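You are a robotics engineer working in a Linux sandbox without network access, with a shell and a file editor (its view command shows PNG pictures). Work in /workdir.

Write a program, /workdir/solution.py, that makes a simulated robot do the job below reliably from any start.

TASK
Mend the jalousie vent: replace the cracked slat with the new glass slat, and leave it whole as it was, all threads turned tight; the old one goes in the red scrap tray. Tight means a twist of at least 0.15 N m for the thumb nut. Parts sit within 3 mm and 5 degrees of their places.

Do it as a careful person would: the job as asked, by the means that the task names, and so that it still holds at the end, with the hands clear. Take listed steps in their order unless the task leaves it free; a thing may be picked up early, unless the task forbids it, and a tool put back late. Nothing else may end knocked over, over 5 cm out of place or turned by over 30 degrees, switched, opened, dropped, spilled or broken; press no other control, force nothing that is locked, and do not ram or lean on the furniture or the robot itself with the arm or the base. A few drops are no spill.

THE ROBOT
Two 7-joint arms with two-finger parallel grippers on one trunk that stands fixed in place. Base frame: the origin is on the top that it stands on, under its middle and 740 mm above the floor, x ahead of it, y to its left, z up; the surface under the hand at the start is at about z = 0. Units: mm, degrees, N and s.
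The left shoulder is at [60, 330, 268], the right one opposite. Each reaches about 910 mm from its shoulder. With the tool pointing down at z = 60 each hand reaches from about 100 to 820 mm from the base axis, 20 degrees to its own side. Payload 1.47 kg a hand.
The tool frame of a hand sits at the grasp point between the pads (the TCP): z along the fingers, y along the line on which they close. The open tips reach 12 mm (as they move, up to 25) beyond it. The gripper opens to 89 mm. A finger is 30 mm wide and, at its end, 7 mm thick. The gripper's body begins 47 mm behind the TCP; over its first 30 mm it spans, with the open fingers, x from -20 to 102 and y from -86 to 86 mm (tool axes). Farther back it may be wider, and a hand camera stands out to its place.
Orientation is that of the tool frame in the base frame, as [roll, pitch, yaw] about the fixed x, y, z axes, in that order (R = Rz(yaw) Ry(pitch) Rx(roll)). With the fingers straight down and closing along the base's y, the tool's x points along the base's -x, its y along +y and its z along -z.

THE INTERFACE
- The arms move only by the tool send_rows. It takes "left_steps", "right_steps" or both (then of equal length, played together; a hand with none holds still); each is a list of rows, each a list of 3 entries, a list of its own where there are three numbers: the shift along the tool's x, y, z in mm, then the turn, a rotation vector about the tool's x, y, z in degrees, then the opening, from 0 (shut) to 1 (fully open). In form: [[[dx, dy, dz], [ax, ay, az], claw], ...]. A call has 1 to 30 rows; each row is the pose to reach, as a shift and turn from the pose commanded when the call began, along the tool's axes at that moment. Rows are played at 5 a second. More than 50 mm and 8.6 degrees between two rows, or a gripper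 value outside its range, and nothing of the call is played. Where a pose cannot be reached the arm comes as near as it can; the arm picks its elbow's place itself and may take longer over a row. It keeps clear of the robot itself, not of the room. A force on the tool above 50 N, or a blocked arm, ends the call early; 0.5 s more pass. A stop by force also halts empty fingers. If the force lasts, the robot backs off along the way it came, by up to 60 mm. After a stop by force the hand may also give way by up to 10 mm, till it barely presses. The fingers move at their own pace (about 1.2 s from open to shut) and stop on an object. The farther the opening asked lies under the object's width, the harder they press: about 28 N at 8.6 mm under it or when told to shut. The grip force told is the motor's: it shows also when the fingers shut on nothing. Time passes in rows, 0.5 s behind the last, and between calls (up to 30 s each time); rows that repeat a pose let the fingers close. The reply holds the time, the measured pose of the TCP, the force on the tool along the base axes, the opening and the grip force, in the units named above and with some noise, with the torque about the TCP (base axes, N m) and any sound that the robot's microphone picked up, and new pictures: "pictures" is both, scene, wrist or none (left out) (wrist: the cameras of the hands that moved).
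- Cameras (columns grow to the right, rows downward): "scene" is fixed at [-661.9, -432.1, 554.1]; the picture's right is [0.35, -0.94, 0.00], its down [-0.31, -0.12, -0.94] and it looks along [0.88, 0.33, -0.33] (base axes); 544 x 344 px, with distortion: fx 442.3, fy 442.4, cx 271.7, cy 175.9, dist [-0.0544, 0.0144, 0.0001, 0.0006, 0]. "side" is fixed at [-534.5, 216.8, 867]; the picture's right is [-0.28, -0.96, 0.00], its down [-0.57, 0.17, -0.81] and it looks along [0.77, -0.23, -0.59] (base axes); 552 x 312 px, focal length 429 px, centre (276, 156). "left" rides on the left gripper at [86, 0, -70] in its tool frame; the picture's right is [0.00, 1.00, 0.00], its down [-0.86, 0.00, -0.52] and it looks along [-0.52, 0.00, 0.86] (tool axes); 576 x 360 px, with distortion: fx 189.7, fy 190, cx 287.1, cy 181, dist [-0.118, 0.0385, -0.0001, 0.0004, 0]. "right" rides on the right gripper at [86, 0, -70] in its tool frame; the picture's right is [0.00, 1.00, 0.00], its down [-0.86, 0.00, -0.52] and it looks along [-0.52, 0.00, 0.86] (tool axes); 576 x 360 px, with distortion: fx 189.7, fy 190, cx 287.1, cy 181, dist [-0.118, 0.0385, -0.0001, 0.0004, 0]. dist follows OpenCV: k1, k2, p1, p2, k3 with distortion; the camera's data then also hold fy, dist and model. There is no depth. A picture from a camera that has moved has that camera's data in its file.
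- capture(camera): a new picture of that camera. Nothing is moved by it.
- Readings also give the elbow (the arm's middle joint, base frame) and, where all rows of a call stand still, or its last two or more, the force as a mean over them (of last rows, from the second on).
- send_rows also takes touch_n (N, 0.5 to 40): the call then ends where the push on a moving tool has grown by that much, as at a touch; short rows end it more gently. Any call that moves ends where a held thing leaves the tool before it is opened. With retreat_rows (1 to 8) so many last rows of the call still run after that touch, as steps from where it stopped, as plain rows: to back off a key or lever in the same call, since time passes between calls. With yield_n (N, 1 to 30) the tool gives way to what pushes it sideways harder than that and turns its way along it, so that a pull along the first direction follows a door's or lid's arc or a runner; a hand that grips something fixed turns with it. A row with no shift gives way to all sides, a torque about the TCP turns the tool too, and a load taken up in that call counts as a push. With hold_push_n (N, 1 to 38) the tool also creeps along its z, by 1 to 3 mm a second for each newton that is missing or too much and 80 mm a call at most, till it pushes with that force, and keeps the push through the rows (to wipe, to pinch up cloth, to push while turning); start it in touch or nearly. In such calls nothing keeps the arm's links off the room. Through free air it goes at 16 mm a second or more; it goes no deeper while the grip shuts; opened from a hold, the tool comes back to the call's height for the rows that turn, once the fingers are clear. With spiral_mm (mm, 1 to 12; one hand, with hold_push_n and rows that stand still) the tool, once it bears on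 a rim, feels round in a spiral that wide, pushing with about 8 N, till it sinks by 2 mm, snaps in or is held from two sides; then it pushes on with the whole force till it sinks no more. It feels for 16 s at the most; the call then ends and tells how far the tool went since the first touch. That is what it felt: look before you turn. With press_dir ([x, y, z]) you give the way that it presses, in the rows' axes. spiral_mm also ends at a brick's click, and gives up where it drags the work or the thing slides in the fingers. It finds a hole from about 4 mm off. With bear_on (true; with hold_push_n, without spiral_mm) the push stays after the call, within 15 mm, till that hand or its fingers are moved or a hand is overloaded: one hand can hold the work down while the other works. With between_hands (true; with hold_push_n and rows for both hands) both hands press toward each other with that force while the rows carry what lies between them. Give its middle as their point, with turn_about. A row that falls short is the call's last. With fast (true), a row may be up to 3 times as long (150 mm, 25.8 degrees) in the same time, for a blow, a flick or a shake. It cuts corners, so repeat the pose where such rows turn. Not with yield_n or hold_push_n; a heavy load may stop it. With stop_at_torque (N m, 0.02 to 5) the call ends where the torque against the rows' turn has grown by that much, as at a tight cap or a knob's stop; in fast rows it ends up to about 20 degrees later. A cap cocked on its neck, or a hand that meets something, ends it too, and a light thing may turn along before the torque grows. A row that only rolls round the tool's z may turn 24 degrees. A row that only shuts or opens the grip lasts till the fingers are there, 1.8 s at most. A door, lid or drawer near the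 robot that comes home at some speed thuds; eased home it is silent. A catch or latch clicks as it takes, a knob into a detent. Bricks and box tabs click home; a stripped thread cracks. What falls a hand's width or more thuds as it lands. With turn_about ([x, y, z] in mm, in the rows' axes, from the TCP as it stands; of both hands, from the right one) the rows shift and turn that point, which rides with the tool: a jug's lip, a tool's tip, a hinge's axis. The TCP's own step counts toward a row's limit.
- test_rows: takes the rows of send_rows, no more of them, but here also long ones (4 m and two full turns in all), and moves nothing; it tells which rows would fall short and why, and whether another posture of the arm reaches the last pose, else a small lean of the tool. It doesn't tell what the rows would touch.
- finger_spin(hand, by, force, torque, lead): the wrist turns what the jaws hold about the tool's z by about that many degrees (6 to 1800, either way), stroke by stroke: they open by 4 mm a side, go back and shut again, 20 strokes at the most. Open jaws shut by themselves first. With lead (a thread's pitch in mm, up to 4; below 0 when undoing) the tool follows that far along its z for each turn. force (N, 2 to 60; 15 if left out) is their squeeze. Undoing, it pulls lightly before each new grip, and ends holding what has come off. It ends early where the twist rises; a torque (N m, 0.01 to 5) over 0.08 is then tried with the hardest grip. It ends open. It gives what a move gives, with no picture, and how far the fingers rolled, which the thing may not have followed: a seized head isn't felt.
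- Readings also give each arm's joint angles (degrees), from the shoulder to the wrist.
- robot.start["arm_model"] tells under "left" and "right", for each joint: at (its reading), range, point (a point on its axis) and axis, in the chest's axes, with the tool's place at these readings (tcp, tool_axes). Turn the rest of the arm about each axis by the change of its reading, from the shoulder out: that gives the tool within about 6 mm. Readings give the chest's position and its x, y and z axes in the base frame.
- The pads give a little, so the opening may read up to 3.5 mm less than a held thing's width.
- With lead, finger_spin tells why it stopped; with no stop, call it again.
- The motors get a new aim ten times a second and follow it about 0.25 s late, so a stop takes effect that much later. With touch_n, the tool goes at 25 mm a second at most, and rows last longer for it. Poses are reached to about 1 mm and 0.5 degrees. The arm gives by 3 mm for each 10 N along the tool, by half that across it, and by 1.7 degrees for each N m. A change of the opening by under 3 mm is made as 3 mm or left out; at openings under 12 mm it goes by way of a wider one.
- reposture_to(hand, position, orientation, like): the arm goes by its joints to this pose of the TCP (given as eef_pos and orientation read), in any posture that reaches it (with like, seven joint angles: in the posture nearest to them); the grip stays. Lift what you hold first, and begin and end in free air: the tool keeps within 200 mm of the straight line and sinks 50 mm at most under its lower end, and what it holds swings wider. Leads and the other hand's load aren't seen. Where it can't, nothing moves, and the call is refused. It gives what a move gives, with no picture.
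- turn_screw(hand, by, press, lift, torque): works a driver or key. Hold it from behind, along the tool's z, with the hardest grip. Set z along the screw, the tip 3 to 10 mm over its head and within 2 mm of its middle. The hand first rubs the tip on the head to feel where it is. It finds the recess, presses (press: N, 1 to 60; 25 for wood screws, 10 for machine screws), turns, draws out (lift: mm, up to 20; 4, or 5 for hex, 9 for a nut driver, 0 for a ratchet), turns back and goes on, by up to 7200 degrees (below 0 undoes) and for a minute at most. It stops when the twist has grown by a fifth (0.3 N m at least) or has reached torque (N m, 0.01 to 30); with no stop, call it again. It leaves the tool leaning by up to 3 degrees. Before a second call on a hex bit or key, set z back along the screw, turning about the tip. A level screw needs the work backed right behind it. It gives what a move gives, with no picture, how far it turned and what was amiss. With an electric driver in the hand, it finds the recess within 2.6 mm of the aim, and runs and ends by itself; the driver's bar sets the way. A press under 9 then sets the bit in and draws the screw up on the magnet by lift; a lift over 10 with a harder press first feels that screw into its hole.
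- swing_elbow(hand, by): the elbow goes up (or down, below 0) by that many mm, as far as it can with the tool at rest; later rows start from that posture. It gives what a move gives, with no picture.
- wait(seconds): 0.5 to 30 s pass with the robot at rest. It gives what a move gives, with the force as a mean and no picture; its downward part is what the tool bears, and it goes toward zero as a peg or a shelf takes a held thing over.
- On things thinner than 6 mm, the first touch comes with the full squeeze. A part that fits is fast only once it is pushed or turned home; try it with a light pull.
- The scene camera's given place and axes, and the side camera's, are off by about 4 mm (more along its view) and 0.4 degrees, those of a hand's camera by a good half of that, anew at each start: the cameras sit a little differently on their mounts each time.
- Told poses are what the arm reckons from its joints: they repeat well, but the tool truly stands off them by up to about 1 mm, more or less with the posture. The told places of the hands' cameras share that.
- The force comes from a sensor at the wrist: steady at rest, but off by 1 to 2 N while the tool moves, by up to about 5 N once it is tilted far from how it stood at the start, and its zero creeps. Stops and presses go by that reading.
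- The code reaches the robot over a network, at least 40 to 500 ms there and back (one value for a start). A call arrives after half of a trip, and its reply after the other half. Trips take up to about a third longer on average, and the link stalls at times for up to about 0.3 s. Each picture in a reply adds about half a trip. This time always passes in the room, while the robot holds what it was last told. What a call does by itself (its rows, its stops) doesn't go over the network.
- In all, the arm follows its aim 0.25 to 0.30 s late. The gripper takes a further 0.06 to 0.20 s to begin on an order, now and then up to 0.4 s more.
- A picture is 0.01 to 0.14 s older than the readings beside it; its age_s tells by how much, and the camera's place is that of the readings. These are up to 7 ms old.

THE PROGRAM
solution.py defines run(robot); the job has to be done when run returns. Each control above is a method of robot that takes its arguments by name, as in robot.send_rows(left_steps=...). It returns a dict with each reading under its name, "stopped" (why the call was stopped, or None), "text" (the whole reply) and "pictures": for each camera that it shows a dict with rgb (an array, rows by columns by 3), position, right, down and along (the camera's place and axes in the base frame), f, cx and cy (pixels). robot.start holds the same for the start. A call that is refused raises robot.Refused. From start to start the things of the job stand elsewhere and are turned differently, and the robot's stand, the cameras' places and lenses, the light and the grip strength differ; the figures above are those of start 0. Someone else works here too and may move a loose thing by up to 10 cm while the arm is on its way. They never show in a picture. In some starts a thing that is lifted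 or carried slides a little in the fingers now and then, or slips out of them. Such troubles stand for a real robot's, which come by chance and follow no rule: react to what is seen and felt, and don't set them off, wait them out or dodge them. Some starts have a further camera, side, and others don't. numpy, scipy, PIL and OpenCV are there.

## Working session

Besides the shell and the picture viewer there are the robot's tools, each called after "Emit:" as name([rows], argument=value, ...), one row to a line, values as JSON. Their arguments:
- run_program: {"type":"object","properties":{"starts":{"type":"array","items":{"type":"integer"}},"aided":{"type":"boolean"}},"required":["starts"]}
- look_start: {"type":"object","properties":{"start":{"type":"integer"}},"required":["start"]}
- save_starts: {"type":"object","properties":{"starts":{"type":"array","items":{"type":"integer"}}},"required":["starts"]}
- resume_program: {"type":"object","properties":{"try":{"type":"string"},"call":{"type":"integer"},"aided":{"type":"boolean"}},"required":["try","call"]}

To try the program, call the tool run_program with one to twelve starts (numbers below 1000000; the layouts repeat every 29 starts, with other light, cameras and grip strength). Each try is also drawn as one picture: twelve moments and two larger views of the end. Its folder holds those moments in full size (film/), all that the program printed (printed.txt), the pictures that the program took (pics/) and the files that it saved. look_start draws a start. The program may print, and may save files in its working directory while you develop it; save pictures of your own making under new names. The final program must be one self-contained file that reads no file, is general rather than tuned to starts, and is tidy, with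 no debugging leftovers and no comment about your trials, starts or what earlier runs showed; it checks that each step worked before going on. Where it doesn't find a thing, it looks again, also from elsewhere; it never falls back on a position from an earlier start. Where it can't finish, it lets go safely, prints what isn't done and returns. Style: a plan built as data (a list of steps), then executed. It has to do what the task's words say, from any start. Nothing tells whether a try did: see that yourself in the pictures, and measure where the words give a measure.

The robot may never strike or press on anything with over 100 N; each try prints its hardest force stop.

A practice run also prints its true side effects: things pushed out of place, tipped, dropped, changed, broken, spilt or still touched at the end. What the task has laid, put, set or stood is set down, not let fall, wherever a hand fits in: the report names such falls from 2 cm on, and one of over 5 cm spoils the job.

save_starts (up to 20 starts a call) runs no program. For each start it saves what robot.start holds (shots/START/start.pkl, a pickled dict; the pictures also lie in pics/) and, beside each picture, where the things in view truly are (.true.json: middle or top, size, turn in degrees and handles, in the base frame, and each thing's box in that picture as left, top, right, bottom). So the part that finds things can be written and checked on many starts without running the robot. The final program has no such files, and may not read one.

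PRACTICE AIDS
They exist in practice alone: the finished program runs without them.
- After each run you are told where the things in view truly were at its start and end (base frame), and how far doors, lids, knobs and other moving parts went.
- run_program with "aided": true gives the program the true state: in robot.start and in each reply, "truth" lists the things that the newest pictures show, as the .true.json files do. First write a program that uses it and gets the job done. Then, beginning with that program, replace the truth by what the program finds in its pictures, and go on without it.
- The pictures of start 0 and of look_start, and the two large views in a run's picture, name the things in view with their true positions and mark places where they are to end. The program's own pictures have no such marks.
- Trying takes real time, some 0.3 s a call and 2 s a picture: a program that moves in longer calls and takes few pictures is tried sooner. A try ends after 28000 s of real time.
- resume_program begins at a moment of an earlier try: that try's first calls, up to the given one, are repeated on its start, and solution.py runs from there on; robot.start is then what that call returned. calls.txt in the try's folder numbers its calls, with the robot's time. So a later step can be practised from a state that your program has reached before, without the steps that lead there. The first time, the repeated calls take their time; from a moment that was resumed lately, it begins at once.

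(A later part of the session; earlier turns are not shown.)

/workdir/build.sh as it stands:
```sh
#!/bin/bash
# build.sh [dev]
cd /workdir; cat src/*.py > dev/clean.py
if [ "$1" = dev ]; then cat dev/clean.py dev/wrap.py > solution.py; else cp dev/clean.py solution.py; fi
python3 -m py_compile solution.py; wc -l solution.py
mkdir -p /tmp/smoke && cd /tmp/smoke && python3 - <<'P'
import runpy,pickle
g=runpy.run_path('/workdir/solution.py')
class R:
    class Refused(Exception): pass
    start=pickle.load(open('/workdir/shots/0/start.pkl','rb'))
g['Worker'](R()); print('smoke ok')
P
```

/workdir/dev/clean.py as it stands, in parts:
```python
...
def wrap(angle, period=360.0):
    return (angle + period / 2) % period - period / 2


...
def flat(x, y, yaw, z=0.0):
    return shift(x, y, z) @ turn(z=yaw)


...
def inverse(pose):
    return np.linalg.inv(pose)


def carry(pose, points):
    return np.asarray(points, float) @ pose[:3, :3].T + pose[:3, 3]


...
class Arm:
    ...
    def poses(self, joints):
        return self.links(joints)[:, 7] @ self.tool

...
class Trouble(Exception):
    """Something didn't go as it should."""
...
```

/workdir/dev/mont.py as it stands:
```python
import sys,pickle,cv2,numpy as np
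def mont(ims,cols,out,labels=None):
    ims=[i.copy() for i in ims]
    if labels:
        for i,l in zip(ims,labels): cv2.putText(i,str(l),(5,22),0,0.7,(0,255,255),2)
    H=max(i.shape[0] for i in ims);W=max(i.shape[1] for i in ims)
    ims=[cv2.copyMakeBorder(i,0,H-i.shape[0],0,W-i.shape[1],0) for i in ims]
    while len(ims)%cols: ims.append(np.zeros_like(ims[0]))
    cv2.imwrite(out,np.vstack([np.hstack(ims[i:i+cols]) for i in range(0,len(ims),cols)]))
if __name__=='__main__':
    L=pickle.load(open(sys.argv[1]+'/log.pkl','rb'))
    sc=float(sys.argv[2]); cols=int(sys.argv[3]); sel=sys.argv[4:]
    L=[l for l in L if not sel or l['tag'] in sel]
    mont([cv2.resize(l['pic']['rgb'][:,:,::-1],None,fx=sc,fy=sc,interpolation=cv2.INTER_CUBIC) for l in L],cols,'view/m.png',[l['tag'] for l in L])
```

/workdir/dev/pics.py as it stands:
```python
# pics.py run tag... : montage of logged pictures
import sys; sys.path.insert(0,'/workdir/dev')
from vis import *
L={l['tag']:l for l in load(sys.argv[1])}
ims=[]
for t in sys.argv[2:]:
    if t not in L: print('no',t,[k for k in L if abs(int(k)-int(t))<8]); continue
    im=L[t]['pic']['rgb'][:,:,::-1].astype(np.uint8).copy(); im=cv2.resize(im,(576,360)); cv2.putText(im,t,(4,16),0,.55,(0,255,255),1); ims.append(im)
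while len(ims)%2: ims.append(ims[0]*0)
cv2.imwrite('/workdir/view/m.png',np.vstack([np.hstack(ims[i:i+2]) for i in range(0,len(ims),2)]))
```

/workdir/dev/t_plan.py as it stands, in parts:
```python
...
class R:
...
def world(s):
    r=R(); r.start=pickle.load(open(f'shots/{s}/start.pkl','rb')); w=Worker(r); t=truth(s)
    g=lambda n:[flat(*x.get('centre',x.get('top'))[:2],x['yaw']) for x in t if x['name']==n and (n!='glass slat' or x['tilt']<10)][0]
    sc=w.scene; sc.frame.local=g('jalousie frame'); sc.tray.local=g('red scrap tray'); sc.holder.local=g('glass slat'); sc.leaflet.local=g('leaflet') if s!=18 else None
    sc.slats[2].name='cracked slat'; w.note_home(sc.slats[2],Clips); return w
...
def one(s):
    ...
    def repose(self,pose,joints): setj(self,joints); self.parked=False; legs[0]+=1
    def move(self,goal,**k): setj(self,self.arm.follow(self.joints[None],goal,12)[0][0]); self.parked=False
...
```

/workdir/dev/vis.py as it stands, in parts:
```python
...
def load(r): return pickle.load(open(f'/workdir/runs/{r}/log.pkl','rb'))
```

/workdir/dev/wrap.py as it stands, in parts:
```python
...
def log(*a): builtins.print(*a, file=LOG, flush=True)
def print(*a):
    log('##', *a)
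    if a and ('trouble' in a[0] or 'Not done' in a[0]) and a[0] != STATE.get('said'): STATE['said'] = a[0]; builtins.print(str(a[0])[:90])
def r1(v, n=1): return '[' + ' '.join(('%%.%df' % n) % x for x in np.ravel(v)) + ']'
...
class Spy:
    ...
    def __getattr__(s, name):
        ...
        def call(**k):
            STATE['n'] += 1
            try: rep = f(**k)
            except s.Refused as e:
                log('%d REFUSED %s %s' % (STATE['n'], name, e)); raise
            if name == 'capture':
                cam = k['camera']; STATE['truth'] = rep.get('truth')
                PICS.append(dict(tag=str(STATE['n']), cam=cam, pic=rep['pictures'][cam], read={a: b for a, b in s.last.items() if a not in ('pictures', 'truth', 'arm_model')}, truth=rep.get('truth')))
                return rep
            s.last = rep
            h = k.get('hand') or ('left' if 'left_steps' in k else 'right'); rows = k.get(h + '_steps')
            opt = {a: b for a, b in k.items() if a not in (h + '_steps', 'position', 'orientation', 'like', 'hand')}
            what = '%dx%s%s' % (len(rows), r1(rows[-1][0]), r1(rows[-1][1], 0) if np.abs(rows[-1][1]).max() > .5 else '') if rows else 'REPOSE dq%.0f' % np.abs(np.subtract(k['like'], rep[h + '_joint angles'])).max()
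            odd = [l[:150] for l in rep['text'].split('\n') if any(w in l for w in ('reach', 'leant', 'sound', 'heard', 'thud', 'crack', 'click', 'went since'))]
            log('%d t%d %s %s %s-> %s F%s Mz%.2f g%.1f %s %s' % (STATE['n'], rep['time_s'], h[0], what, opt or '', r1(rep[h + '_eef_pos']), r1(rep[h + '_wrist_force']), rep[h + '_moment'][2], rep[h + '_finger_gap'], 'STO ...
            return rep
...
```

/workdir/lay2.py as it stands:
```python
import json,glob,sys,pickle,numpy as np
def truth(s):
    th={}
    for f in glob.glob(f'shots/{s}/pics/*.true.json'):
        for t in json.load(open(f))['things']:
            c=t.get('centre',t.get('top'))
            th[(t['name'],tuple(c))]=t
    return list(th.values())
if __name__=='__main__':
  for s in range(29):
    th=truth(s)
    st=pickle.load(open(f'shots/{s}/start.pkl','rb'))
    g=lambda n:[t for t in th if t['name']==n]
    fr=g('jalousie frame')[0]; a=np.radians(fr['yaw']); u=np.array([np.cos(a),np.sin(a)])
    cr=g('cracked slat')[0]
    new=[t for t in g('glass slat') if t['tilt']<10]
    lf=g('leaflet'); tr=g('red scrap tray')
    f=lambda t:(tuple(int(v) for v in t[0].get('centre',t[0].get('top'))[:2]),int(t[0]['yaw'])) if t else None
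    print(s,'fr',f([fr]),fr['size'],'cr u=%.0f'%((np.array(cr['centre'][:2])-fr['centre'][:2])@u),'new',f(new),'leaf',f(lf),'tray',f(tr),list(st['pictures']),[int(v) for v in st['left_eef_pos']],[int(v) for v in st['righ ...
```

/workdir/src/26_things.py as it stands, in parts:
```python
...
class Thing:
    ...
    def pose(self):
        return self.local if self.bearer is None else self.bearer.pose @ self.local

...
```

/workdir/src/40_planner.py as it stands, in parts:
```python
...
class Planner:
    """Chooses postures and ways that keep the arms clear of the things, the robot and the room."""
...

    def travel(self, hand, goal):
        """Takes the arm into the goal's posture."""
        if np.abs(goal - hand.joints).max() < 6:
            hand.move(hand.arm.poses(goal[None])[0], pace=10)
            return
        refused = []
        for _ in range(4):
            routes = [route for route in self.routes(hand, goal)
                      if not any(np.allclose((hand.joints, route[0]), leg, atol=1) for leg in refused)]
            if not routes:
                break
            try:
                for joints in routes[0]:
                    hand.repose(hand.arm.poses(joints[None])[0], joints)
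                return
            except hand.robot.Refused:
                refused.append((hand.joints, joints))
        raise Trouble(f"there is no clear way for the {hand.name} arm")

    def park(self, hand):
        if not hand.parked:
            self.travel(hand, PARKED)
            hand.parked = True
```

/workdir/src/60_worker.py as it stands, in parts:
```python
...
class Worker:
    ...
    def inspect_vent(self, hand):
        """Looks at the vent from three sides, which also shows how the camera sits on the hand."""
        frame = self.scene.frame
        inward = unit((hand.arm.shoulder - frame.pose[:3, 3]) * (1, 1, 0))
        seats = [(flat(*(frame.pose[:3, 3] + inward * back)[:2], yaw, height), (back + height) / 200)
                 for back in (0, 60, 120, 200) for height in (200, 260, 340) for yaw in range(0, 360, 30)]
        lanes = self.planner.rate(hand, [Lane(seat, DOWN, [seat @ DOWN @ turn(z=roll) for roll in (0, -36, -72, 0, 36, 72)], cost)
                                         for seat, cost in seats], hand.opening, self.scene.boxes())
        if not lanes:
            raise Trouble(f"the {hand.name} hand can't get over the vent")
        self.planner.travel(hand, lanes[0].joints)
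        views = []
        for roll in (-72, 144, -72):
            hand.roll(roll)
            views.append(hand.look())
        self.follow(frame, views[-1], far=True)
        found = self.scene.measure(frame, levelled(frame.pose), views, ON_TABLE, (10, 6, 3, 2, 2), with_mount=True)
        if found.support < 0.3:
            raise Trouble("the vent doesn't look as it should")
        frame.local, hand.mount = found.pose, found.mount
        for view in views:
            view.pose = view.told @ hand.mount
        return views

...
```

```bash
cd /workdir; grep -h blue runs/011_*/log.txt | head -3; grep -n "SLAT_SEATS =" src/26_things.py; cat src/22_shapes.py src/20_views.py
```

```text
   blue [0.0 0.0 136.8 0.0 0.0]
   blue [0.0 0.0 130.2 0.0 0.0]
   blue [0.0 0.0 114.4 0.0 0.0]
38:SLAT_SEATS = [shift(29.3 + 55 * k, 0, 44.3) @ turn(y=30.9) @ turn(z=90) @ shift(z=-37.5) for k in range(-2, 3)]


# ---------------------------------------------------------------- shapes

class Boxes:
    """A set of boxes, each given by the pose of its middle and its size."""

    def __init__(self, boxes=()):
        self.boxes = list(boxes)

    def __add__(self, other):
        return Boxes(self.boxes + other.boxes)

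    def at(self, pose):
        return Boxes((pose @ middle, size) for middle, size in self.boxes)

    def distance(self, points):
        nearest = np.full(points.shape[:-1], 1000.0)
        for middle, size in self.boxes:
            beyond = np.abs(carry(inverse(middle), points)) - np.divide(size, 2)
            nearest = np.minimum(nearest, np.linalg.norm(np.maximum(beyond, 0), axis=-1) + np.minimum(beyond.max(axis=-1), 0))
        return nearest

    def hide(self, eye, points):
        """Which of the points lie behind a box, seen from the eye."""
        hidden = np.zeros(len(points), bool)
        for middle, size in self.boxes:
            start, half = carry(inverse(middle), eye), np.divide(size, 2) - 0.5
            way = carry(inverse(middle), points) - start + 1e-9
            low, high = (-half - start) / way, (half - start) / way
            enter, leave = np.minimum(low, high).max(axis=1), np.maximum(low, high).min(axis=1)
            hidden |= (enter < leave) & (enter < 1) & (leave > 0)
        return hidden


class Solid:
    """An upright prism of one colour. With top_only, the colour shows on its top face alone."""

    def __init__(self, colour, middle, size, sides=4, top_only=False):
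        self.colour, self.middle, self.size, self.top_only = colour, middle, vec(*size), top_only
        angles = np.radians(45 + 360 * np.arange(sides) / sides)
        self.outline = np.c_[np.cos(angles), np.sin(angles), np.zeros(sides)] * self.size / (2 ** 0.5 if sides == 4 else 2)
        self.box = (middle, self.size * (1 if sides == 4 else vec(0.7, 0.7, 1)))

    def at(self, pose):
        return Solid(self.colour, pose @ self.middle, self.size, len(self.outline), self.top_only)

    def edges(self):
        """For points along the edges: the point, the edge's way, the normals of its two faces, and a point within."""
        top, ways = self.size[2] / 2 * UP, np.roll(self.outline, -1, axis=0) - self.outline
        normals, lines = unit(np.cross(ways, UP)), []
        for i, (corner, way, normal) in enumerate(zip(self.outline, ways, normals)):
            if self.top_only:
                lines += [(corner + top, way, UP, -UP)]
            else:
                lines += [(corner + top, way, UP, normal), (corner - top, way, -UP, normal),
                          (corner - top, 2 * top, normal, normals[i - 1])]
        rows = []
        for start, way, first, second in lines:
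            count = math.ceil(np.linalg.norm(way) / np.clip(self.size.max() / 20, 1.5, 4))
            for point in start + way * (np.arange(count)[:, None] + 0.5) / count:
                rows.append((point, unit(way), first, second, point + unit(top * self.top_only - point)))
        rows = np.array(rows) @ self.middle[:3, :3].T
        rows[:, [0, 4]] += self.middle[:3, 3]
        return rows

    def paint(self):
        """Points that show the colour, and points around that don't."""
        level = self.size[2] / 2 * UP * self.top_only
        thin, rim = 2 if self.top_only else np.argmin(self.size), 0.6 * self.size.max() ** 0.5 + 6
        counts = np.where(np.arange(3) == thin, 1, np.clip(self.size / 12, 1, 6).astype(int))
        spans = [((np.arange(count) + 0.5) / count - 0.5) * length for length, count in zip(self.size, counts)]
        around = np.concatenate([lattice(*spans[:i], vec(-1, 1) * (self.size[i] / 2 + rim), *spans[i + 1:])
                                 for i in range(3) if i != thin])
        return carry(self.middle, lattice(*spans) + level), carry(self.middle, around + level)


class Shape:
    """A thing as the cameras see it. It looks the same again when turned about z by its period."""

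    def __init__(self, solids, period=360, boxes=Boxes()):
        self.solids, self.period = solids, period
        self.boxes = Boxes(solid.box for solid in solids) + boxes
        edges = [solid.edges() for solid in solids]
        self.edges = np.concatenate(edges)
        self.edge_colours = np.repeat([solid.colour for solid in solids], [len(rows) for rows in edges])


# ---------------------------------------------------------------- pictures

# Colours as log(red / green), log(blue / green) and log(green), told from those of the table's wood.
WOOD = vec(0.12, -0.25, 5.0)
COLOURS = {
    "wood": (0.0, 0.0, -0.1), "oak": (0.12, -0.2, -0.5), "yellow": (0.08, -0.5, 0.0), "brown": (0.19, 0.07, -0.55),
    "red": (0.65, 0.1, -0.8), "glass": (-0.24, 0.11, -0.1), "white": (-0.11, 0.19, 0.1), "blue": (-0.5, 0.6, -0.5),
    "leaf": (-0.3, -0.3, -0.9), "black": (-0.1, 0.2, -1.4)}
COLOUR_SCALE = vec(1.0, 1.0, 0.12)


def sample(image, pixels):
    """The image's values at these pixels, which lie along the last axis."""
    grid = pixels.reshape(len(pixels), -1, 2).astype(np.float32)
    values = cv2.remap(image, grid, None, cv2.INTER_LINEAR, borderMode=cv2.BORDER_REPLICATE)
    return values.reshape(pixels.shape[:-1] + image.shape[2:])


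class View:
    """One picture, its camera, and for each colour a map of how likely a pixel is of it."""

    def __init__(self, picture, mount=np.eye(4), hidden_by=None):
        self.rgb = picture["rgb"].astype(np.float32)
        self.told = np.eye(4)
        self.told[:3] = np.column_stack([picture[key] for key in ("right", "down", "along", "position")])
        self.pose = self.told @ mount
        self.focal = vec(picture["f"], picture.get("fy", picture["f"]))
        self.centre = vec(picture["cx"], picture["cy"])
        self.distortion = picture.get("dist", [0.0] * 5)
        self.hidden_by = hidden_by or Boxes()
        tone = np.log(cv2.GaussianBlur(self.rgb, (0, 0), 0.6) + 8)
        tone = np.stack([tone[..., 0] - tone[..., 1], tone[..., 2] - tone[..., 1], tone[..., 1]], axis=-1)
        some, wood = tone[::4, ::4].reshape(-1, 3), WOOD
        for reach in (0.1, 0.08, 0.06):
            near = some[np.linalg.norm((some - wood) * COLOUR_SCALE, axis=1) < reach]
            wood = np.median(near, axis=0) if len(near) > 100 else wood
        apart = np.stack([np.square((tone - wood - colour) * COLOUR_SCALE).sum(axis=-1) for colour in COLOURS.values()])
        odds = np.exp((apart.min(axis=0) - apart) / 0.01).astype(np.float32)
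        self.maps = dict(zip(COLOURS, odds / odds.sum(axis=0)))

    def project(self, points, pose=None):
        """The pixels of the points, and which of them lie in the picture."""
        local = carry(inverse(self.pose if pose is None else pose), points)
        ray = local[..., :2] / np.maximum(local[..., 2:], 1.0)
        x, y = ray[..., 0], ray[..., 1]
        k1, k2, p1, p2, k3 = self.distortion
        r2 = x * x + y * y
        skew = np.stack([2 * p1 * x * y + p2 * (r2 + 2 * x * x), p1 * (r2 + 2 * y * y) + 2 * p2 * x * y], axis=-1)
        pixels = (ray * (1 + r2 * (k1 + r2 * (k2 + r2 * k3)))[..., None] + skew) * self.focal + self.centre
        inside = np.all((pixels > 3) & (pixels < vec(*self.rgb.shape[1::-1]) - 4), axis=-1)
        return pixels, inside & (local[..., 2] > 10) & (r2 < 5)
```

```bash
cd /workdir && cat > /tmp/c.py <<'E'
import sys; sys.argv=['x']
exec(open('/workdir/dev/t_plan.py').read().split("if __name__")[0])
from collections import Counter
C=Counter()
for s in range(29):
    t=truth(s); f=[x for x in t if x['name']=='jalousie frame'][0]; F=flat(*f['centre'][:2],f['yaw'])
    C[tuple(sorted((int(round(carry(inverse(F),x['centre'])[0]/5)*5),x['name'][0]) for x in t if 'slat' in x['name'] and x.get('tilt',0)>20))]+=1
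print(C)
E
python3 /tmp/c.py | tail -1; python3 - <<'E'
import sys; sys.path.insert(0,'/workdir/dev')
from vis import *
L={l['tag']:l for l in load('011_start25')}
ks=[k for k,l in L.items() if l.get('jaws') or l.get('fits')]; print(ks)
E
python3 dev/pics.py 011_start25 15 110 211 243
```

```text
Counter({((-80, 'g'), (-25, 'g'), (30, 'c'), (85, 'g')): 29})
['15', '18', '21', '58', '64', '66', '69', '108', '114', '117', '120', '130', '136', '140', '143', '153', '156', '170', '173', '183', '186', '195', '198', '201', '211', '214', '223', '227', '230', '240', '243', '251', '280', '282', '285', '295', '298', '305', '334']
no 110 ['108', '114', '117']
```

View /workdir/view/m.png

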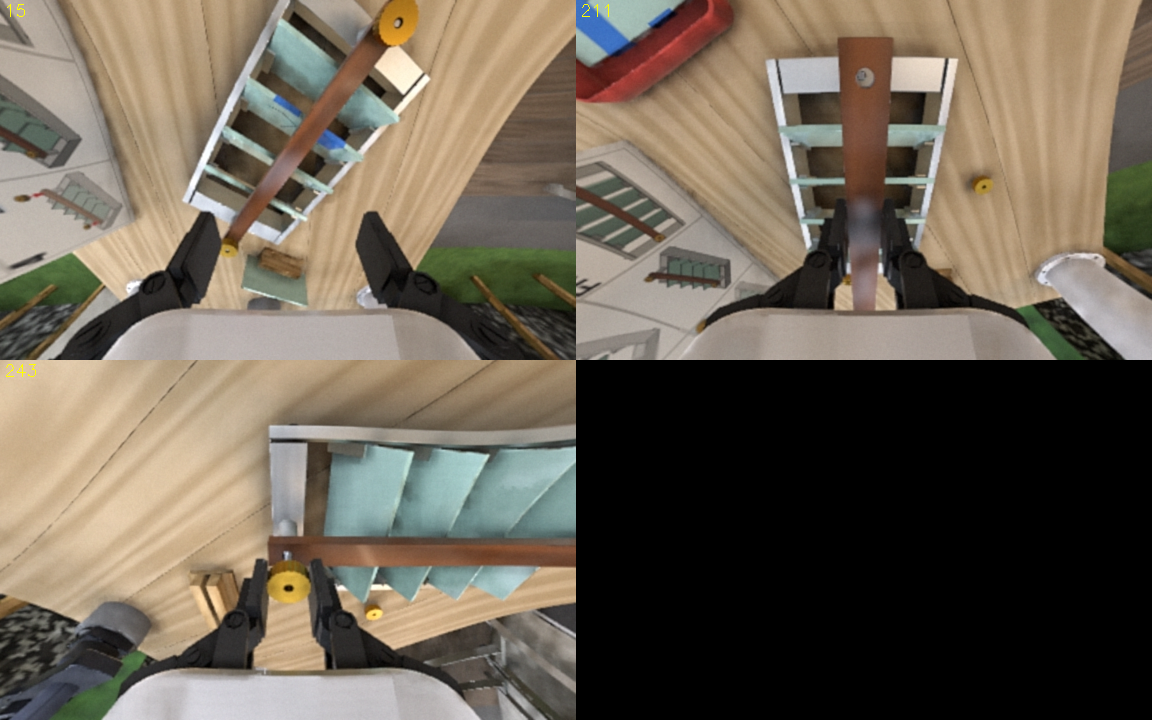

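```bash
cd /workdir && python3 - <<'E'
def sub(p,a,b):
    s=open(p).read(); assert a in s,(p,a); open(p,'w').write(s.replace(a,b))
sub('src/26_things.py',"range(-2, 3)]","range(-2, 2)]")
s=open('src/40_planner.py').read()
a=s.index("    def travel(self"); b=s.index("    def park(self")
s=s[:a]+'''    def sweep(self, hand, goal, splits=3):
        """Sweeps the joints to the goal, in shorter legs if the robot won't do it in one."""
        try:
            hand.repose(hand.arm.poses(goal[None])[0], goal)
        except hand.robot.Refused:
            if not splits:
                raise
            self.sweep(hand, (hand.joints + goal) / 2, splits - 1)
            self.sweep(hand, goal, splits - 1)

    def travel(self, hand, goal):
        """Takes the arm into the goal's posture."""
        if np.abs(goal - hand.joints).max() < 6:
            hand.move(hand.arm.poses(goal[None])[0], pace=10)
            return
        routes = self.routes(hand, goal)
        if not routes:
            raise Trouble(f"there is no clear way for the {hand.name} arm")
        for joints in routes[0]:
            self.sweep(hand, joints)

'''+s[b:]
open('src/40_planner.py','w').write(s)
sub('src/60_worker.py',"(back + height) / 200)\n                 for back in (0, 60, 120, 200)","(abs(back) + height) / 200)\n                 for back in (-150, -70, 0, 60, 120, 200)")
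sub('dev/wrap.py',"log('%d REFUSED %s %s' % (STATE['n'], name, e))","log('%d REFUSED %s %s %s' % (STATE['n'], name, str(e)[:60], r1(k.get('like', []), 0)))")
E
cat > /tmp/c.py <<'E'
import sys; sys.argv=['x']
exec(open('/workdir/dev/t_plan.py').read().split("if __name__")[0])
class Done(Exception): pass
def travel(self,hand,goal): raise Done(hand.arm.poses(goal[None])[0][:3,3]-self.scene.frame.pose[:3,3])
Planner.travel=travel
for s in range(29):
    w=world(s); o=[]
    for h in w.hands.values():
        try: w.inspect_vent(h)
        except Done as d: o.append('%.0f/%.0f'%(np.hypot(*d.args[0][:2]),d.args[0][2]))
        except Trouble: o.append('NO')
    print(s,*o,end=' | ')
E
./build.sh dev; python3 /tmp/c.py | tail -1
```

```text
1513 solution.py
smoke ok
0 0/200 0/200 | 1 0/200 0/200 | 2 0/200 0/200 | 3 0/200 70/200 | 4 0/200 0/200 | 5 60/200 0/200 | 6 0/200 0/200 | 7 0/200 0/200 | 8 0/200 150/200 | 9 0/200 70/200 | 10 0/200 0/200 | 11 150/200 0/200 | 12 0/200 70/200 | 13 0/200 0/200 | 14 0/200 0/200 | 15 0/200 0/200 | 16 0/200 0/200 | 17 60/200 70/200 | 18 0/200 0/200 | 19 150/200 0/200 | 20 0/200 150/200 | 21 60/200 0/200 | 22 0/200 0/200 | 23 0/200 0/200 | 24 0/200 0/200 | 25 0/200 0/200 | 26 0/200 0/200 | 27 0/200 0/200 | 28 0/200 0/200 | 
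```

Emit:
run_program(starts=[30,32,33,35,37,38,40,42,45,48,50,55], aided=true)

```text
start 30: the program ran to its end; ended at 748 s after 366 calls; force stops 0; side effects: none; picture: runs/015_start30/film.png
truly, at the start (base frame, mm): jalousie frame middle [491.0, -16.0, 53.0], turned -10.0 degrees; glass slat middle [411.0, -2.0, 44.0], turned -10.0 degrees; glass slat middle [465.0, -11.0, 44.0], turned -10.0 degrees; glass slat middle [205.0, -60.0, 48.0], turned 34.0 degrees; glass slat middle [574.0, -30.0, 44.0], turned -10.0 degrees; keeper bar middle [491.0, -16.0, 87.0], turned -10.0 degrees; thumb nut middle [348.0, 9.0, 100.0], turned -10.0 degrees; thumb nut middle [634.0, -41.0, 100.0], turned -10.0 degrees; cracked slat middle [520.0, -21.0, 44.0], turned -10.0 degrees; red scrap tray top [890.0, 70.0, 4.0], turned 30.0 degrees; leaflet middle [551.0, 236.0, 133.0], turned 3.0 degrees; slat holder middle [205.0, -60.0, 17.0], turned 34.0 degrees
truly, at the end (base frame, mm): jalousie frame middle [490.0, -17.0, 53.0], turned -10.0 degrees; glass slat middle [410.0, -4.0, 44.0], turned -10.0 degrees; glass slat middle [465.0, -13.0, 44.0], turned -10.0 degrees; glass slat middle [519.0, -21.0, 44.0], turned 170.0 degrees; glass slat middle [573.0, -31.0, 44.0], turned -10.0 degrees; keeper bar middle [490.0, -17.0, 86.0], turned -9.0 degrees; thumb nut middle [347.0, 7.0, 100.0], turned -143.0 degrees; thumb nut middle [633.0, -41.0, 100.0], turned 177.0 degrees; cracked slat middle [903.0, 79.0, 7.0], turned 31.0 degrees; leaflet middle [551.0, 251.0, 133.0], turned 5.0 degrees
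  trouble: the left hand stopped in row 15 (left hand): the arm was blocked (forearm on so
  trouble: the left hand stopped in row 10 (left hand): the arm was blocked; the commanded
  trouble: the second nut has moved

start 32: the program ran to its end; ended at 704 s after 380 calls; force stops 0; side effects: none; picture: runs/015_start32/film.png
truly, at the start (base frame, mm): jalousie frame middle [305.0, -164.0, 53.0], turned -60.0 degrees; glass slat middle [264.0, -94.0, 44.0], turned -60.0 degrees; glass slat middle [292.0, -142.0, 44.0], turned -60.0 degrees; glass slat middle [150.0, 34.0, 48.0], turned -42.0 degrees; glass slat middle [347.0, -237.0, 44.0], turned -60.0 degrees; keeper bar middle [305.0, -164.0, 87.0], turned -60.0 degrees; thumb nut middle [232.0, -38.0, 100.0], turned -60.0 degrees; thumb nut middle [377.0, -290.0, 100.0], turned -60.0 degrees; cracked slat middle [319.0, -189.0, 44.0], turned -60.0 degrees; red scrap tray top [572.0, -539.0, 4.0], turned -79.0 degrees; leaflet middle [553.0, -61.0, 133.0], turned -45.0 degrees; scrap tray middle [572.0, -539.0, 18.0], turned -79.0 degrees; slat holder middle [150.0, 34.0, 17.0], turned -42.0 degrees
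truly, at the end (base frame, mm): jalousie frame middle [304.0, -165.0, 53.0], turned -60.0 degrees; glass slat middle [264.0, -95.0, 44.0], turned -60.0 degrees; glass slat middle [292.0, -142.0, 44.0], turned -60.0 degrees; glass slat middle [319.0, -190.0, 44.0], turned -60.0 degrees; glass slat middle [346.0, -238.0, 44.0], turned -60.0 degrees; keeper bar middle [304.0, -164.0, 86.0], turned -60.0 degrees; thumb nut middle [232.0, -39.0, 100.0], turned -158.0 degrees; thumb nut middle [377.0, -290.0, 100.0], turned -42.0 degrees; cracked slat middle [576.0, -552.0, 7.0], turned -76.0 degrees; red scrap tray top [572.0, -539.0, 4.0], turned -79.0 degrees; leaflet middle [553.0, -61.0, 133.0], turned -45.0 degrees
  trouble: the second nut isn't seen in its place
  trouble: the new slat slipped out of the fingers

start 33: the program ran to its end; ended at 364 s after 164 calls; force stops 0; side effects: none; picture: runs/015_start33/film.png
truly, at the start (base frame, mm): jalousie frame middle [554.0, -101.0, 53.0], turned -8.0 degrees; glass slat middle [474.0, -89.0, 44.0], turned -8.0 degrees; glass slat middle [529.0, -97.0, 44.0], turned -8.0 degrees; glass slat middle [246.0, -72.0, 48.0], turned -5.0 degrees; glass slat middle [638.0, -113.0, 44.0], turned -8.0 degrees; keeper bar middle [554.0, -101.0, 87.0], turned -8.0 degrees; thumb nut middle [411.0, -80.0, 100.0], turned -8.0 degrees; thumb nut middle [698.0, -121.0, 100.0], turned -8.0 degrees; cracked slat middle [583.0, -105.0, 44.0], turned -8.0 degrees; red scrap tray top [871.0, 157.0, 4.0], turned 6.0 degrees; leaflet middle [446.0, 296.0, 133.0], turned -5.0 degrees; slat holder middle [246.0, -72.0, 17.0], turned -5.0 degrees
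truly, at the end (base frame, mm): jalousie frame middle [554.0, -101.0, 53.0], turned -8.0 degrees; glass slat middle [474.0, -89.0, 44.0], turned -8.0 degrees; glass slat middle [529.0, -97.0, 44.0], turned -8.0 degrees; glass slat middle [246.0, -72.0, 48.0], turned -5.0 degrees; glass slat middle [638.0, -113.0, 44.0], turned -8.0 degrees; keeper bar middle [319.0, 147.0, 6.0], turned 171.0 degrees; thumb nut middle [334.0, 53.0, 8.0], turned -99.0 degrees; thumb nut middle [551.0, 83.0, 8.0], turned -68.0 degrees; cracked slat middle [603.0, 14.0, 38.0], turned -98.0 degrees; red scrap tray top [871.0, 157.0, 4.0], turned 6.0 degrees; leaflet middle [446.0, 296.0, 133.0], turned -5.0 degrees
  trouble: neither hand can get the cracked slat to its place
Not done: lay the cracked slat in the scrap tray; fit the new slat; put the keeper bar bac

start 35: the simulator could not run this start; take another

start 37: the program ran to its end; ended at 403 s after 212 calls; force stops 0; side effects: none; picture: runs/015_start37/film.png
truly, at the start (base frame, mm): jalousie frame middle [209.0, -184.0, 53.0], turned -70.0 degrees; glass slat middle [181.0, -108.0, 44.0], turned -70.0 degrees; glass slat middle [200.0, -160.0, 44.0], turned -70.0 degrees; glass slat middle [115.0, 123.0, 48.0], turned -32.0 degrees; glass slat middle [238.0, -263.0, 44.0], turned -70.0 degrees; keeper bar middle [209.0, -184.0, 87.0], turned -70.0 degrees; thumb nut middle [159.0, -48.0, 100.0], turned -70.0 degrees; thumb nut middle [259.0, -320.0, 100.0], turned -70.0 degrees; cracked slat middle [219.0, -211.0, 44.0], turned -70.0 degrees; red scrap tray top [470.0, -468.0, 4.0], turned -59.0 degrees; scrap tray middle [470.0, -468.0, 18.0], turned -59.0 degrees; leaflet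 middle [521.0, -44.0, 133.0], turned -30.0 degrees
truly, at the end (base frame, mm): jalousie frame middle [209.0, -184.0, 53.0], turned -70.0 degrees; glass slat middle [181.0, -108.0, 44.0], turned -70.0 degrees; glass slat middle [200.0, -159.0, 44.0], turned -70.0 degrees; glass slat middle [115.0, 123.0, 48.0], turned -32.0 degrees; glass slat middle [238.0, -263.0, 44.0], turned -70.0 degrees; keeper bar middle [229.0, 112.0, 6.0], turned -130.0 degrees; thumb nut middle [409.0, -208.0, 8.0], turned 170.0 degrees; thumb nut middle [350.0, -133.0, 8.0], turned -106.0 degrees; cracked slat middle [219.0, -211.0, 44.0], turned -70.0 degrees; red scrap tray top [470.0, -468.0, 4.0], turned -59.0 degrees; scrap tray middle [470.0, -468.0, 18.0], turned -59.0 degrees; leaflet middle [521.0, -44.0, 133.0], turned -30.0 degrees
  trouble: the keeper bar isn't seen in its place
  trouble: the keeper bar has moved
  trouble: the keeper bar wasn't where it had been seen
Not done: take the keeper bar off; lay the cracked slat in the scrap tray; fit the new sla

start 38: the program ran to its end; ended at 738 s after 394 calls; force stops 0; side effects: none; picture: runs/015_start38/film.png
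truly, at the start (base frame, mm): jalousie frame middle [389.0, -187.0, 53.0], turned -36.0 degrees; glass slat middle [324.0, -140.0, 44.0], turned -36.0 degrees; glass slat middle [368.0, -172.0, 44.0], turned -36.0 degrees; glass slat middle [173.0, -47.0, 48.0], turned -33.0 degrees; glass slat middle [457.0, -237.0, 44.0], turned -36.0 degrees; keeper bar middle [389.0, -187.0, 87.0], turned -36.0 degrees; thumb nut middle [272.0, -102.0, 100.0], turned -36.0 degrees; thumb nut middle [506.0, -273.0, 100.0], turned -36.0 degrees; cracked slat middle [413.0, -204.0, 44.0], turned -36.0 degrees; red scrap tray top [692.0, -393.0, 4.0], turned -66.0 degrees; leaflet middle [551.0, 15.0, 133.0], turned -44.0 degrees; slat holder middle [173.0, -47.0, 17.0], turned -33.0 degrees
truly, at the end (base frame, mm): jalousie frame middle [388.0, -188.0, 53.0], turned -37.0 degrees; glass slat middle [323.0, -140.0, 44.0], turned -37.0 degrees; glass slat middle [367.0, -173.0, 44.0], turned -37.0 degrees; glass slat middle [412.0, -205.0, 44.0], turned -37.0 degrees; glass slat middle [456.0, -238.0, 44.0], turned -37.0 degrees; keeper bar middle [388.0, -189.0, 86.0], turned -36.0 degrees; thumb nut middle [272.0, -102.0, 100.0], turned -102.0 degrees; thumb nut middle [504.0, -275.0, 100.0], turned 172.0 degrees; cracked slat middle [702.0, -406.0, 7.0], turned -62.0 degrees; red scrap tray top [692.0, -393.0, 4.0], turned -66.0 degrees
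  trouble: the keeper bar wasn't where it had been seen
  trouble: the keeper bar slipped out of the fingers

start 40: the program ran to its end; ended at 255 s after 149 calls; force stops 0; side effects: none; picture: runs/015_start40/film.png
truly, at the start (base frame, mm): jalousie frame middle [302.0, 193.0, 53.0], turned -31.0 degrees; glass slat middle [233.0, 235.0, 44.0], turned -31.0 degrees; glass slat middle [280.0, 207.0, 44.0], turned -31.0 degrees; glass slat middle [326.0, 430.0, 48.0], turned -121.0 degrees; glass slat middle [374.0, 149.0, 44.0], turned -31.0 degrees; keeper bar middle [302.0, 193.0, 87.0], turned -31.0 degrees; thumb nut middle [178.0, 269.0, 100.0], turned -31.0 degrees; thumb nut middle [426.0, 118.0, 100.0], turned -31.0 degrees; cracked slat middle [327.0, 178.0, 44.0], turned -31.0 degrees; red scrap tray top [464.0, -277.0, 4.0], turned -125.0 degrees; leaflet middle [646.0, 152.0, 133.0], turned -102.0 degrees; slat holder middle [326.0, 430.0, 17.0], turned -121.0 degrees; scrap tray middle [464.0, -277.0, 18.0], turned -125.0 degrees
truly, at the end (base frame, mm): jalousie frame middle [298.0, 189.0, 53.0], turned -29.0 degrees; glass slat middle [228.0, 228.0, 44.0], turned -29.0 degrees; glass slat middle [276.0, 201.0, 44.0], turned -29.0 degrees; glass slat middle [326.0, 430.0, 48.0], turned -121.0 degrees; glass slat middle [372.0, 148.0, 44.0], turned -29.0 degrees; keeper bar middle [298.0, 189.0, 87.0], turned -29.0 degrees; thumb nut middle [172.0, 260.0, 104.0], turned -70.0 degrees; thumb nut middle [425.0, 118.0, 100.0], turned -29.0 degrees; cracked slat middle [324.0, 174.0, 44.0], turned -29.0 degrees; red scrap tray top [464.0, -277.0, 4.0], turned -125.0 degrees; scrap tray middle [464.0, -277.0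, 18.0], turned -125.0 degrees; leaflet middle [646.0, 152.0, 133.0], turned -102.0 degrees
  trouble: the right hand stopped in row 8 (left hand): the arm was blocked (arm near the 
  trouble: the right hand stopped (right hand): the arm was blocked (hand on the other arm
  trouble: the right hand stopped in row 5 (left hand): the arm was blocked (arm near the 
  trouble: the right hand stopped in row 8 (left hand): the arm was blocked (arm near the 
Not done: undo the first thumb nut; undo the second thumb nut; take the keeper bar off; la

start 42: the program ran to its end; ended at 671 s after 328 calls; force stops 0; side effects: lv slat2 is still touched; picture: runs/015_start42/film.png
truly, at the start (base frame, mm): jalousie frame middle [494.0, 3.0, 53.0], turned -27.0 degrees; glass slat middle [422.0, 40.0, 44.0], turned -27.0 degrees; glass slat middle [471.0, 14.0, 44.0], turned -27.0 degrees; glass slat middle [179.0, 86.0, 48.0], turned 3.0 degrees; glass slat middle [569.0, -36.0, 44.0], turned -27.0 degrees; keeper bar middle [494.0, 3.0, 87.0], turned -27.0 degrees; thumb nut middle [365.0, 69.0, 100.0], turned -27.0 degrees; thumb nut middle [623.0, -64.0, 100.0], turned -27.0 degrees; cracked slat middle [520.0, -11.0, 44.0], turned -27.0 degrees; red scrap tray top [853.0, 166.0, 4.0], turned 3.0 degrees; leaflet middle [546.0, 328.0, 133.0], turned 4.0 degrees; slat holder middle [179.0, 86.0, 17.0], turned 3.0 degrees
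truly, at the end (base frame, mm): jalousie frame middle [494.0, 3.0, 53.0], turned -27.0 degrees; glass slat middle [422.0, 39.0, 44.0], turned -27.0 degrees; glass slat middle [471.0, 14.0, 44.0], turned -27.0 degrees; glass slat middle [427.0, -132.0, 39.0], turned -117.0 degrees; glass slat middle [569.0, -36.0, 44.0], turned -27.0 degrees; keeper bar middle [237.0, -168.0, 6.0], turned -27.0 degrees; thumb nut middle [277.0, -90.0, 8.0], turned 123.0 degrees; thumb nut middle [657.0, 121.0, 8.0], turned 90.0 degrees; cracked slat middle [863.0, 165.0, 7.0], turned 0.0 degrees; red scrap tray top [853.0, 166.0, 4.0], turned 3.0 degrees; slat holder middle [179.0, 86.0, 17.0], turned 3.0 degrees; leaflet middle [546.0, 328.0, 133.0], turned 4.0 degrees
  trouble: the right hand can't get the cracked slat to its place
  trouble: the new slat stops 7 mm short of its seat
  trouble: the new slat stops 6 mm short of its seat
  trouble: the new slat stops 7 mm short of its seat
Not done: fit the new slat; put the keeper bar back; tighten the first thumb nut; tighten 
  trouble: the new slat stops 10 mm short of its seat
  trouble: the new slat stops 9 mm short of its seat
  trouble: something is in the way
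  trouble: the new slat stops 8 mm short of its seat
  trouble: the new slat stops 9 mm short of its seat
Not done: take the hands clear.

start 45: the program ran to its end; ended at 685 s after 350 calls; force stops 0; side effects: none; picture: runs/015_start45/film.png
truly, at the start (base frame, mm): jalousie frame middle [517.0, -89.0, 53.0], turned 36.0 degrees; glass slat middle [451.0, -136.0, 44.0], turned 36.0 degrees; glass slat middle [496.0, -104.0, 44.0], turned 36.0 degrees; glass slat middle [259.0, -38.0, 48.0], turned -9.0 degrees; glass slat middle [585.0, -41.0, 44.0], turned 36.0 degrees; keeper bar middle [517.0, -89.0, 87.0], turned 36.0 degrees; thumb nut middle [399.0, -174.0, 100.0], turned 36.0 degrees; thumb nut middle [635.0, -5.0, 100.0], turned 36.0 degrees; cracked slat middle [541.0, -72.0, 44.0], turned 36.0 degrees; red scrap tray top [910.0, 147.0, 4.0], turned -36.0 degrees; leaflet middle [479.0, 323.0, 133.0], turned -2.0 degrees; slat holder middle [259.0, -38.0, 17.0], turned -9.0 degrees
truly, at the end (base frame, mm): jalousie frame middle [517.0, -90.0, 53.0], turned 35.0 degrees; glass slat middle [451.0, -136.0, 44.0], turned 35.0 degrees; glass slat middle [496.0, -104.0, 44.0], turned 35.0 degrees; glass slat middle [540.0, -73.0, 44.0], turned 35.0 degrees; glass slat middle [585.0, -41.0, 44.0], turned 35.0 degrees; keeper bar middle [517.0, -89.0, 86.0], turned 35.0 degrees; thumb nut middle [398.0, -174.0, 100.0], turned -126.0 degrees; thumb nut middle [635.0, -6.0, 100.0], turned -125.0 degrees; cracked slat middle [919.0, 141.0, 7.0], turned 145.0 degrees; red scrap tray top [910.0, 147.0, 4.0], turned -36.0 degrees; leaflet middle [479.0, 323.0, 133.0], turned -2.0 degrees
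  trouble: the keeper bar slipped out of the fingers

start 48: the program ran to its end; ended at 43 s after 35 calls; force stops 0; side effects: none; picture: runs/015_start48/film.png
truly, at the start (base frame, mm): jalousie frame middle [275.0, 207.0, 53.0], turned -76.0 degrees; glass slat middle [256.0, 285.0, 44.0], turned -76.0 degrees; glass slat middle [269.0, 232.0, 44.0], turned -76.0 degrees; glass slat middle [251.0, 518.0, 48.0], turned -126.0 degrees; glass slat middle [295.0, 125.0, 44.0], turned -76.0 degrees; keeper bar middle [275.0, 207.0, 87.0], turned -76.0 degrees; thumb nut middle [241.0, 348.0, 100.0], turned -76.0 degrees; thumb nut middle [310.0, 66.0, 100.0], turned -76.0 degrees; cracked slat middle [282.0, 179.0, 44.0], turned -76.0 degrees; red scrap tray top [291.0, -231.0, 4.0], turned -104.0 degrees; leaflet middle [618.0, 180.0, 133.0], turned -90.0 degrees; slat holder middle [251.0, 518.0, 17.0], turned -126.0 degrees; scrap tray middle [291.0, -231.0, 18.0], turned -104.0 degrees
truly, at the end (base frame, mm): jalousie frame middle [275.0, 207.0, 53.0], turned -76.0 degrees; glass slat middle [256.0, 285.0, 44.0], turned -76.0 degrees; glass slat middle [269.0, 232.0, 44.0], turned -76.0 degrees; glass slat middle [251.0, 518.0, 48.0], turned -126.0 degrees; glass slat middle [295.0, 125.0, 44.0], turned -76.0 degrees; keeper bar middle [275.0, 207.0, 87.0], turned -76.0 degrees; thumb nut middle [241.0, 348.0, 100.0], turned -76.0 degrees; thumb nut middle [310.0, 66.0, 100.0], turned -76.0 degrees; cracked slat middle [282.0, 179.0, 44.0], turned -76.0 degrees; red scrap tray top [291.0, -231.0, 4.0], turned -104.0 degrees; leaflet middle [618.0, 180.0, 133.0], turned -90.0 degrees
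  trouble: the right hand stopped (right hand): the arm was blocked (forearm on something 
Not done: find the vent, the new slat and the scrap tray; find the cracked slat; undo the 
  trouble: the right hand stopped (right hand): the arm was blocked (forearm on something 
Not done: take the hands clear.

start 50: the program ran to its end; ended at 544 s after 265 calls; force stops 0; side effects: none; picture: runs/015_start50/film.png
truly, at the start (base frame, mm): jalousie frame middle [642.0, -34.0, 53.0], turned 66.0 degrees; glass slat middle [610.0, -108.0, 44.0], turned 66.0 degrees; glass slat middle [632.0, -58.0, 44.0], turned 66.0 degrees; glass slat middle [195.0, -77.0, 48.0], turned -24.0 degrees; glass slat middle [676.0, 43.0, 44.0], turned 66.0 degrees; keeper bar middle [642.0, -34.0, 87.0], turned 66.0 degrees; thumb nut middle [584.0, -167.0, 100.0], turned 66.0 degrees; thumb nut middle [701.0, 98.0, 100.0], turned 66.0 degrees; cracked slat middle [654.0, -8.0, 44.0], turned 66.0 degrees; red scrap tray top [873.0, 4.0, 4.0], turned 3.0 degrees; slat holder middle [195.0, -77.0, 17.0], turned -24.0 degrees; leaflet middle [629.0, 326.0, 133.0], turned -5.0 degrees
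truly, at the end (base frame, mm): jalousie frame middle [641.0, -34.0, 53.0], turned 66.0 degrees; glass slat middle [609.0, -108.0, 44.0], turned 66.0 degrees; glass slat middle [631.0, -57.0, 44.0], turned 66.0 degrees; glass slat middle [417.0, 125.0, 38.0], turned -24.0 degrees; glass slat middle [675.0, 43.0, 44.0], turned 66.0 degrees; keeper bar middle [416.0, -98.0, 6.0], turned 66.0 degrees; thumb nut middle [463.0, -216.0, 8.0], turned -116.0 degrees; thumb nut middle [526.0, 147.0, 8.0], turned -142.0 degrees; cracked slat middle [879.0, 5.0, 7.0], turned -173.0 degrees; red scrap tray top [874.0, 4.0, 4.0], turned 3.0 degrees; leaflet middle [629.0, 326.0, 133.0], turned -5.0 degrees
  trouble: the second nut slipped out of the fingers
  trouble: the slat holder has moved
  trouble: the new slat stops 40 mm short of its seat
  trouble: the new slat stops 38 mm short of its seat
  trouble: the new slat stops 34 mm short of its seat
Not done: fit the new slat; put the keeper bar back; tighten the first thumb nut; tighten

start 55: the program ran to its end; ended at 777 s after 362 calls; force stops 0; side effects: none; picture: runs/015_start55/film.png
truly, at the start (base frame, mm): jalousie frame middle [464.0, 1.0, 53.0], turned 45.0 degrees; glass slat middle [407.0, -56.0, 44.0], turned 45.0 degrees; glass slat middle [446.0, -17.0, 44.0], turned 45.0 degrees; glass slat middle [207.0, 94.0, 48.0], turned -33.0 degrees; glass slat middle [524.0, 61.0, 44.0], turned 45.0 degrees; keeper bar middle [464.0, 1.0, 87.0], turned 45.0 degrees; thumb nut middle [362.0, -101.0, 100.0], turned 45.0 degrees; thumb nut middle [567.0, 104.0, 100.0], turned 45.0 degrees; cracked slat middle [485.0, 22.0, 44.0], turned 45.0 degrees; red scrap tray top [885.0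, -65.0, 4.0], turned -23.0 degrees; leaflet middle [617.0, 308.0, 133.0], turned -2.0 degrees; slat holder middle [207.0, 94.0, 17.0], turned -33.0 degrees
truly, at the end (base frame, mm): jalousie frame middle [464.0, 2.0, 53.0], turned 45.0 degrees; glass slat middle [407.0, -55.0, 44.0], turned 45.0 degrees; glass slat middle [446.0, -16.0, 44.0], turned 45.0 degrees; glass slat middle [484.0, 23.0, 44.0], turned -135.0 degrees; glass slat middle [523.0, 62.0, 44.0], turned 45.0 degrees; keeper bar middle [464.0, 2.0, 86.0], turned -135.0 degrees; thumb nut middle [361.0, -100.0, 100.0], turned 119.0 degrees; thumb nut middle [567.0, 105.0, 100.0], turned -87.0 degrees; cracked slat middle [890.0, -68.0, 7.0], turned -26.0 degrees; red scrap tray top [885.0, -65.0, 4.0], turned -23.0 degrees; leaflet middle [617.0, 308.0, 133.0], turned -2.0 degrees
  trouble: the left hand can't get the cracked slat to its place
```

```bash
cd /workdir
for s in 30 40 48; do grep -h "^##   trouble" runs/015_start$s/log.txt | uniq | head -3 | cut -c1-260; done; head -9 runs/015_start48/log.txt | cut -c1-150; grep -B4 -m1 "^##   trouble" runs/015_start40/log.txt | cut -c1-150;  grep -B4 -m1 "^##   trouble" runs/015_start30/log.txt | cut -c1-150; python3 - <<'E'
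import cv2,glob,numpy as np
ims=[]
for s,k in((48,-1),(40,-1)):
    f=sorted(glob.glob(f'/workdir/runs/015_start{s}/film/*.png')); print([x.split('/')[-1] for x in f][-4:])
E
```

```text
##   trouble: the left hand stopped in row 15 (left hand): the arm was blocked (forearm on something outside); the commanded pose is now the measured one
##   trouble: the left hand stopped in row 10 (left hand): the arm was blocked; the commanded pose is now the measured one
##   trouble: the second nut has moved
##   trouble: the right hand stopped in row 8 (left hand): the arm was blocked (arm near the other arm); the commanded pose is now the measured one
##   trouble: the right hand stopped (right hand): the arm was blocked (hand on the other arm); the commanded pose is now the measured one
##   trouble: the right hand stopped in row 5 (left hand): the arm was blocked (arm near the other arm); the commanded pose is now the measured one
##   trouble: the right hand stopped (right hand): the arm was blocked (forearm on something outside); the commanded pose is now the measured one
## find the vent, the new slat and the scrap tray
1 t1 l 2x[0.0 0.0 -34.7] -> [352.0 378.2 380.1] F[0.0 -0.1 0.0] Mz-0.02 g88.8  
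2 t2 r 4x[0.0 -0.0 -66.9] -> [387.1 55.7 379.6] F[-0.3 0.1 -0.1] Mz-0.01 g88.8  
3 t6 l REPOSE dq4 -> [470.3 330.5 431.6] F[-0.1 0.0 0.1] Mz-0.01 g88.8  
4 t10 r REPOSE dq19 -> [477.7 -277.8 432.8] F[-0.1 -0.1 0.0] Mz-0.01 g88.8 STOP the arm was blocked (forearm on something out ['the right forearm lean
##   trouble: the right hand stopped (right hand): the arm was blocked (forearm on something outside); the commanded pose is now the measured one
5 t10 l 1x[0.0 0.0 -0.0] -> [470.2 330.7 431.4] F[-0.1 0.0 0.0] Mz-0.02 g88.8  ['the right forearm leant on something, up to 18 N']
6 t11 r 1x[-0.0 0.0 0.0] -> [477.8 -277.9 432.5] F[0.0 -0.2 -0.2] Mz0.00 g88.8  ['the right forearm leant on something, up to 15 N']
7 t12 l 1x[0.1 0.6 0.2] -> [470.5 329.7 431.1] F[0.0 -0.2 0.2] Mz-0.01 g88.8  ['the right forearm leant on something, up to 16 N']
44 t78 r 8x[0.0 0.0 -0.5][0 0 -168] -> [176.3 267.2 122.7] F[2.3 3.8 0.0] Mz-0.02 g27.5  
45 t79 r 2x[0.0 0.0 -1.5] -> [176.0 266.9 122.7] F[2.2 3.8 -1.2] Mz0.00 g27.5  
46 t81 r 8x[0.4 0.1 -7.0] {'touch_n': 4}-> [175.1 265.7 122.7] F[-0.7 -1.5 0.4] Mz0.03 g27.5 STOP the force on the tool changed by as much as w 
47 t84 r 8x[0.4 -0.0 0.6][0 0 168] -> [176.1 266.0 122.0] F[0.4 0.0 0.1] Mz0.00 g37.7 STOP the arm was blocked (arm near the other arm); 
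##   trouble: the right hand stopped in row 8 (left hand): the arm was blocked (arm near the other arm); the commanded pose is now the measured one
   fit@166 scrap tray  d[0.0 0.0 0.1 0.0 0.0 -0.1] s0.82 n92 err[-1.2 -0.3 -0.6] tiltNone 
   jaws@166 cracked slat d[0.1 -0.1 -0.0 0.0 0.3 -0.1] s0.45 n26 err[0.5 0.6 -0.5 0.6] tilt35 own tilt34.8
167 t352 l 1x[-3.4 -5.1 1.3][1 -1 -1] -> [860.2 119.0 138.7] F[-0.6 -1.1 -1.2] Mz0.13 g6.0  
168 t356 l 15x[-30.9 33.3 36.2] {'touch_n': 6}-> [861.0 117.9 82.7] F[-0.4 -1.4 -0.8] Mz0.16 g6.0 STOP the arm was blocked (forearm on something out [
##   trouble: the left hand stopped in row 15 (left hand): the arm was blocked (forearm on something outside); the commanded pose is now the measured 
['08_33s.png', '09_39s.png', '10_39s.png', '11_43s.png']
['08_161s.png', '09_181s.png', '10_218s.png', '11_255s.png']
```

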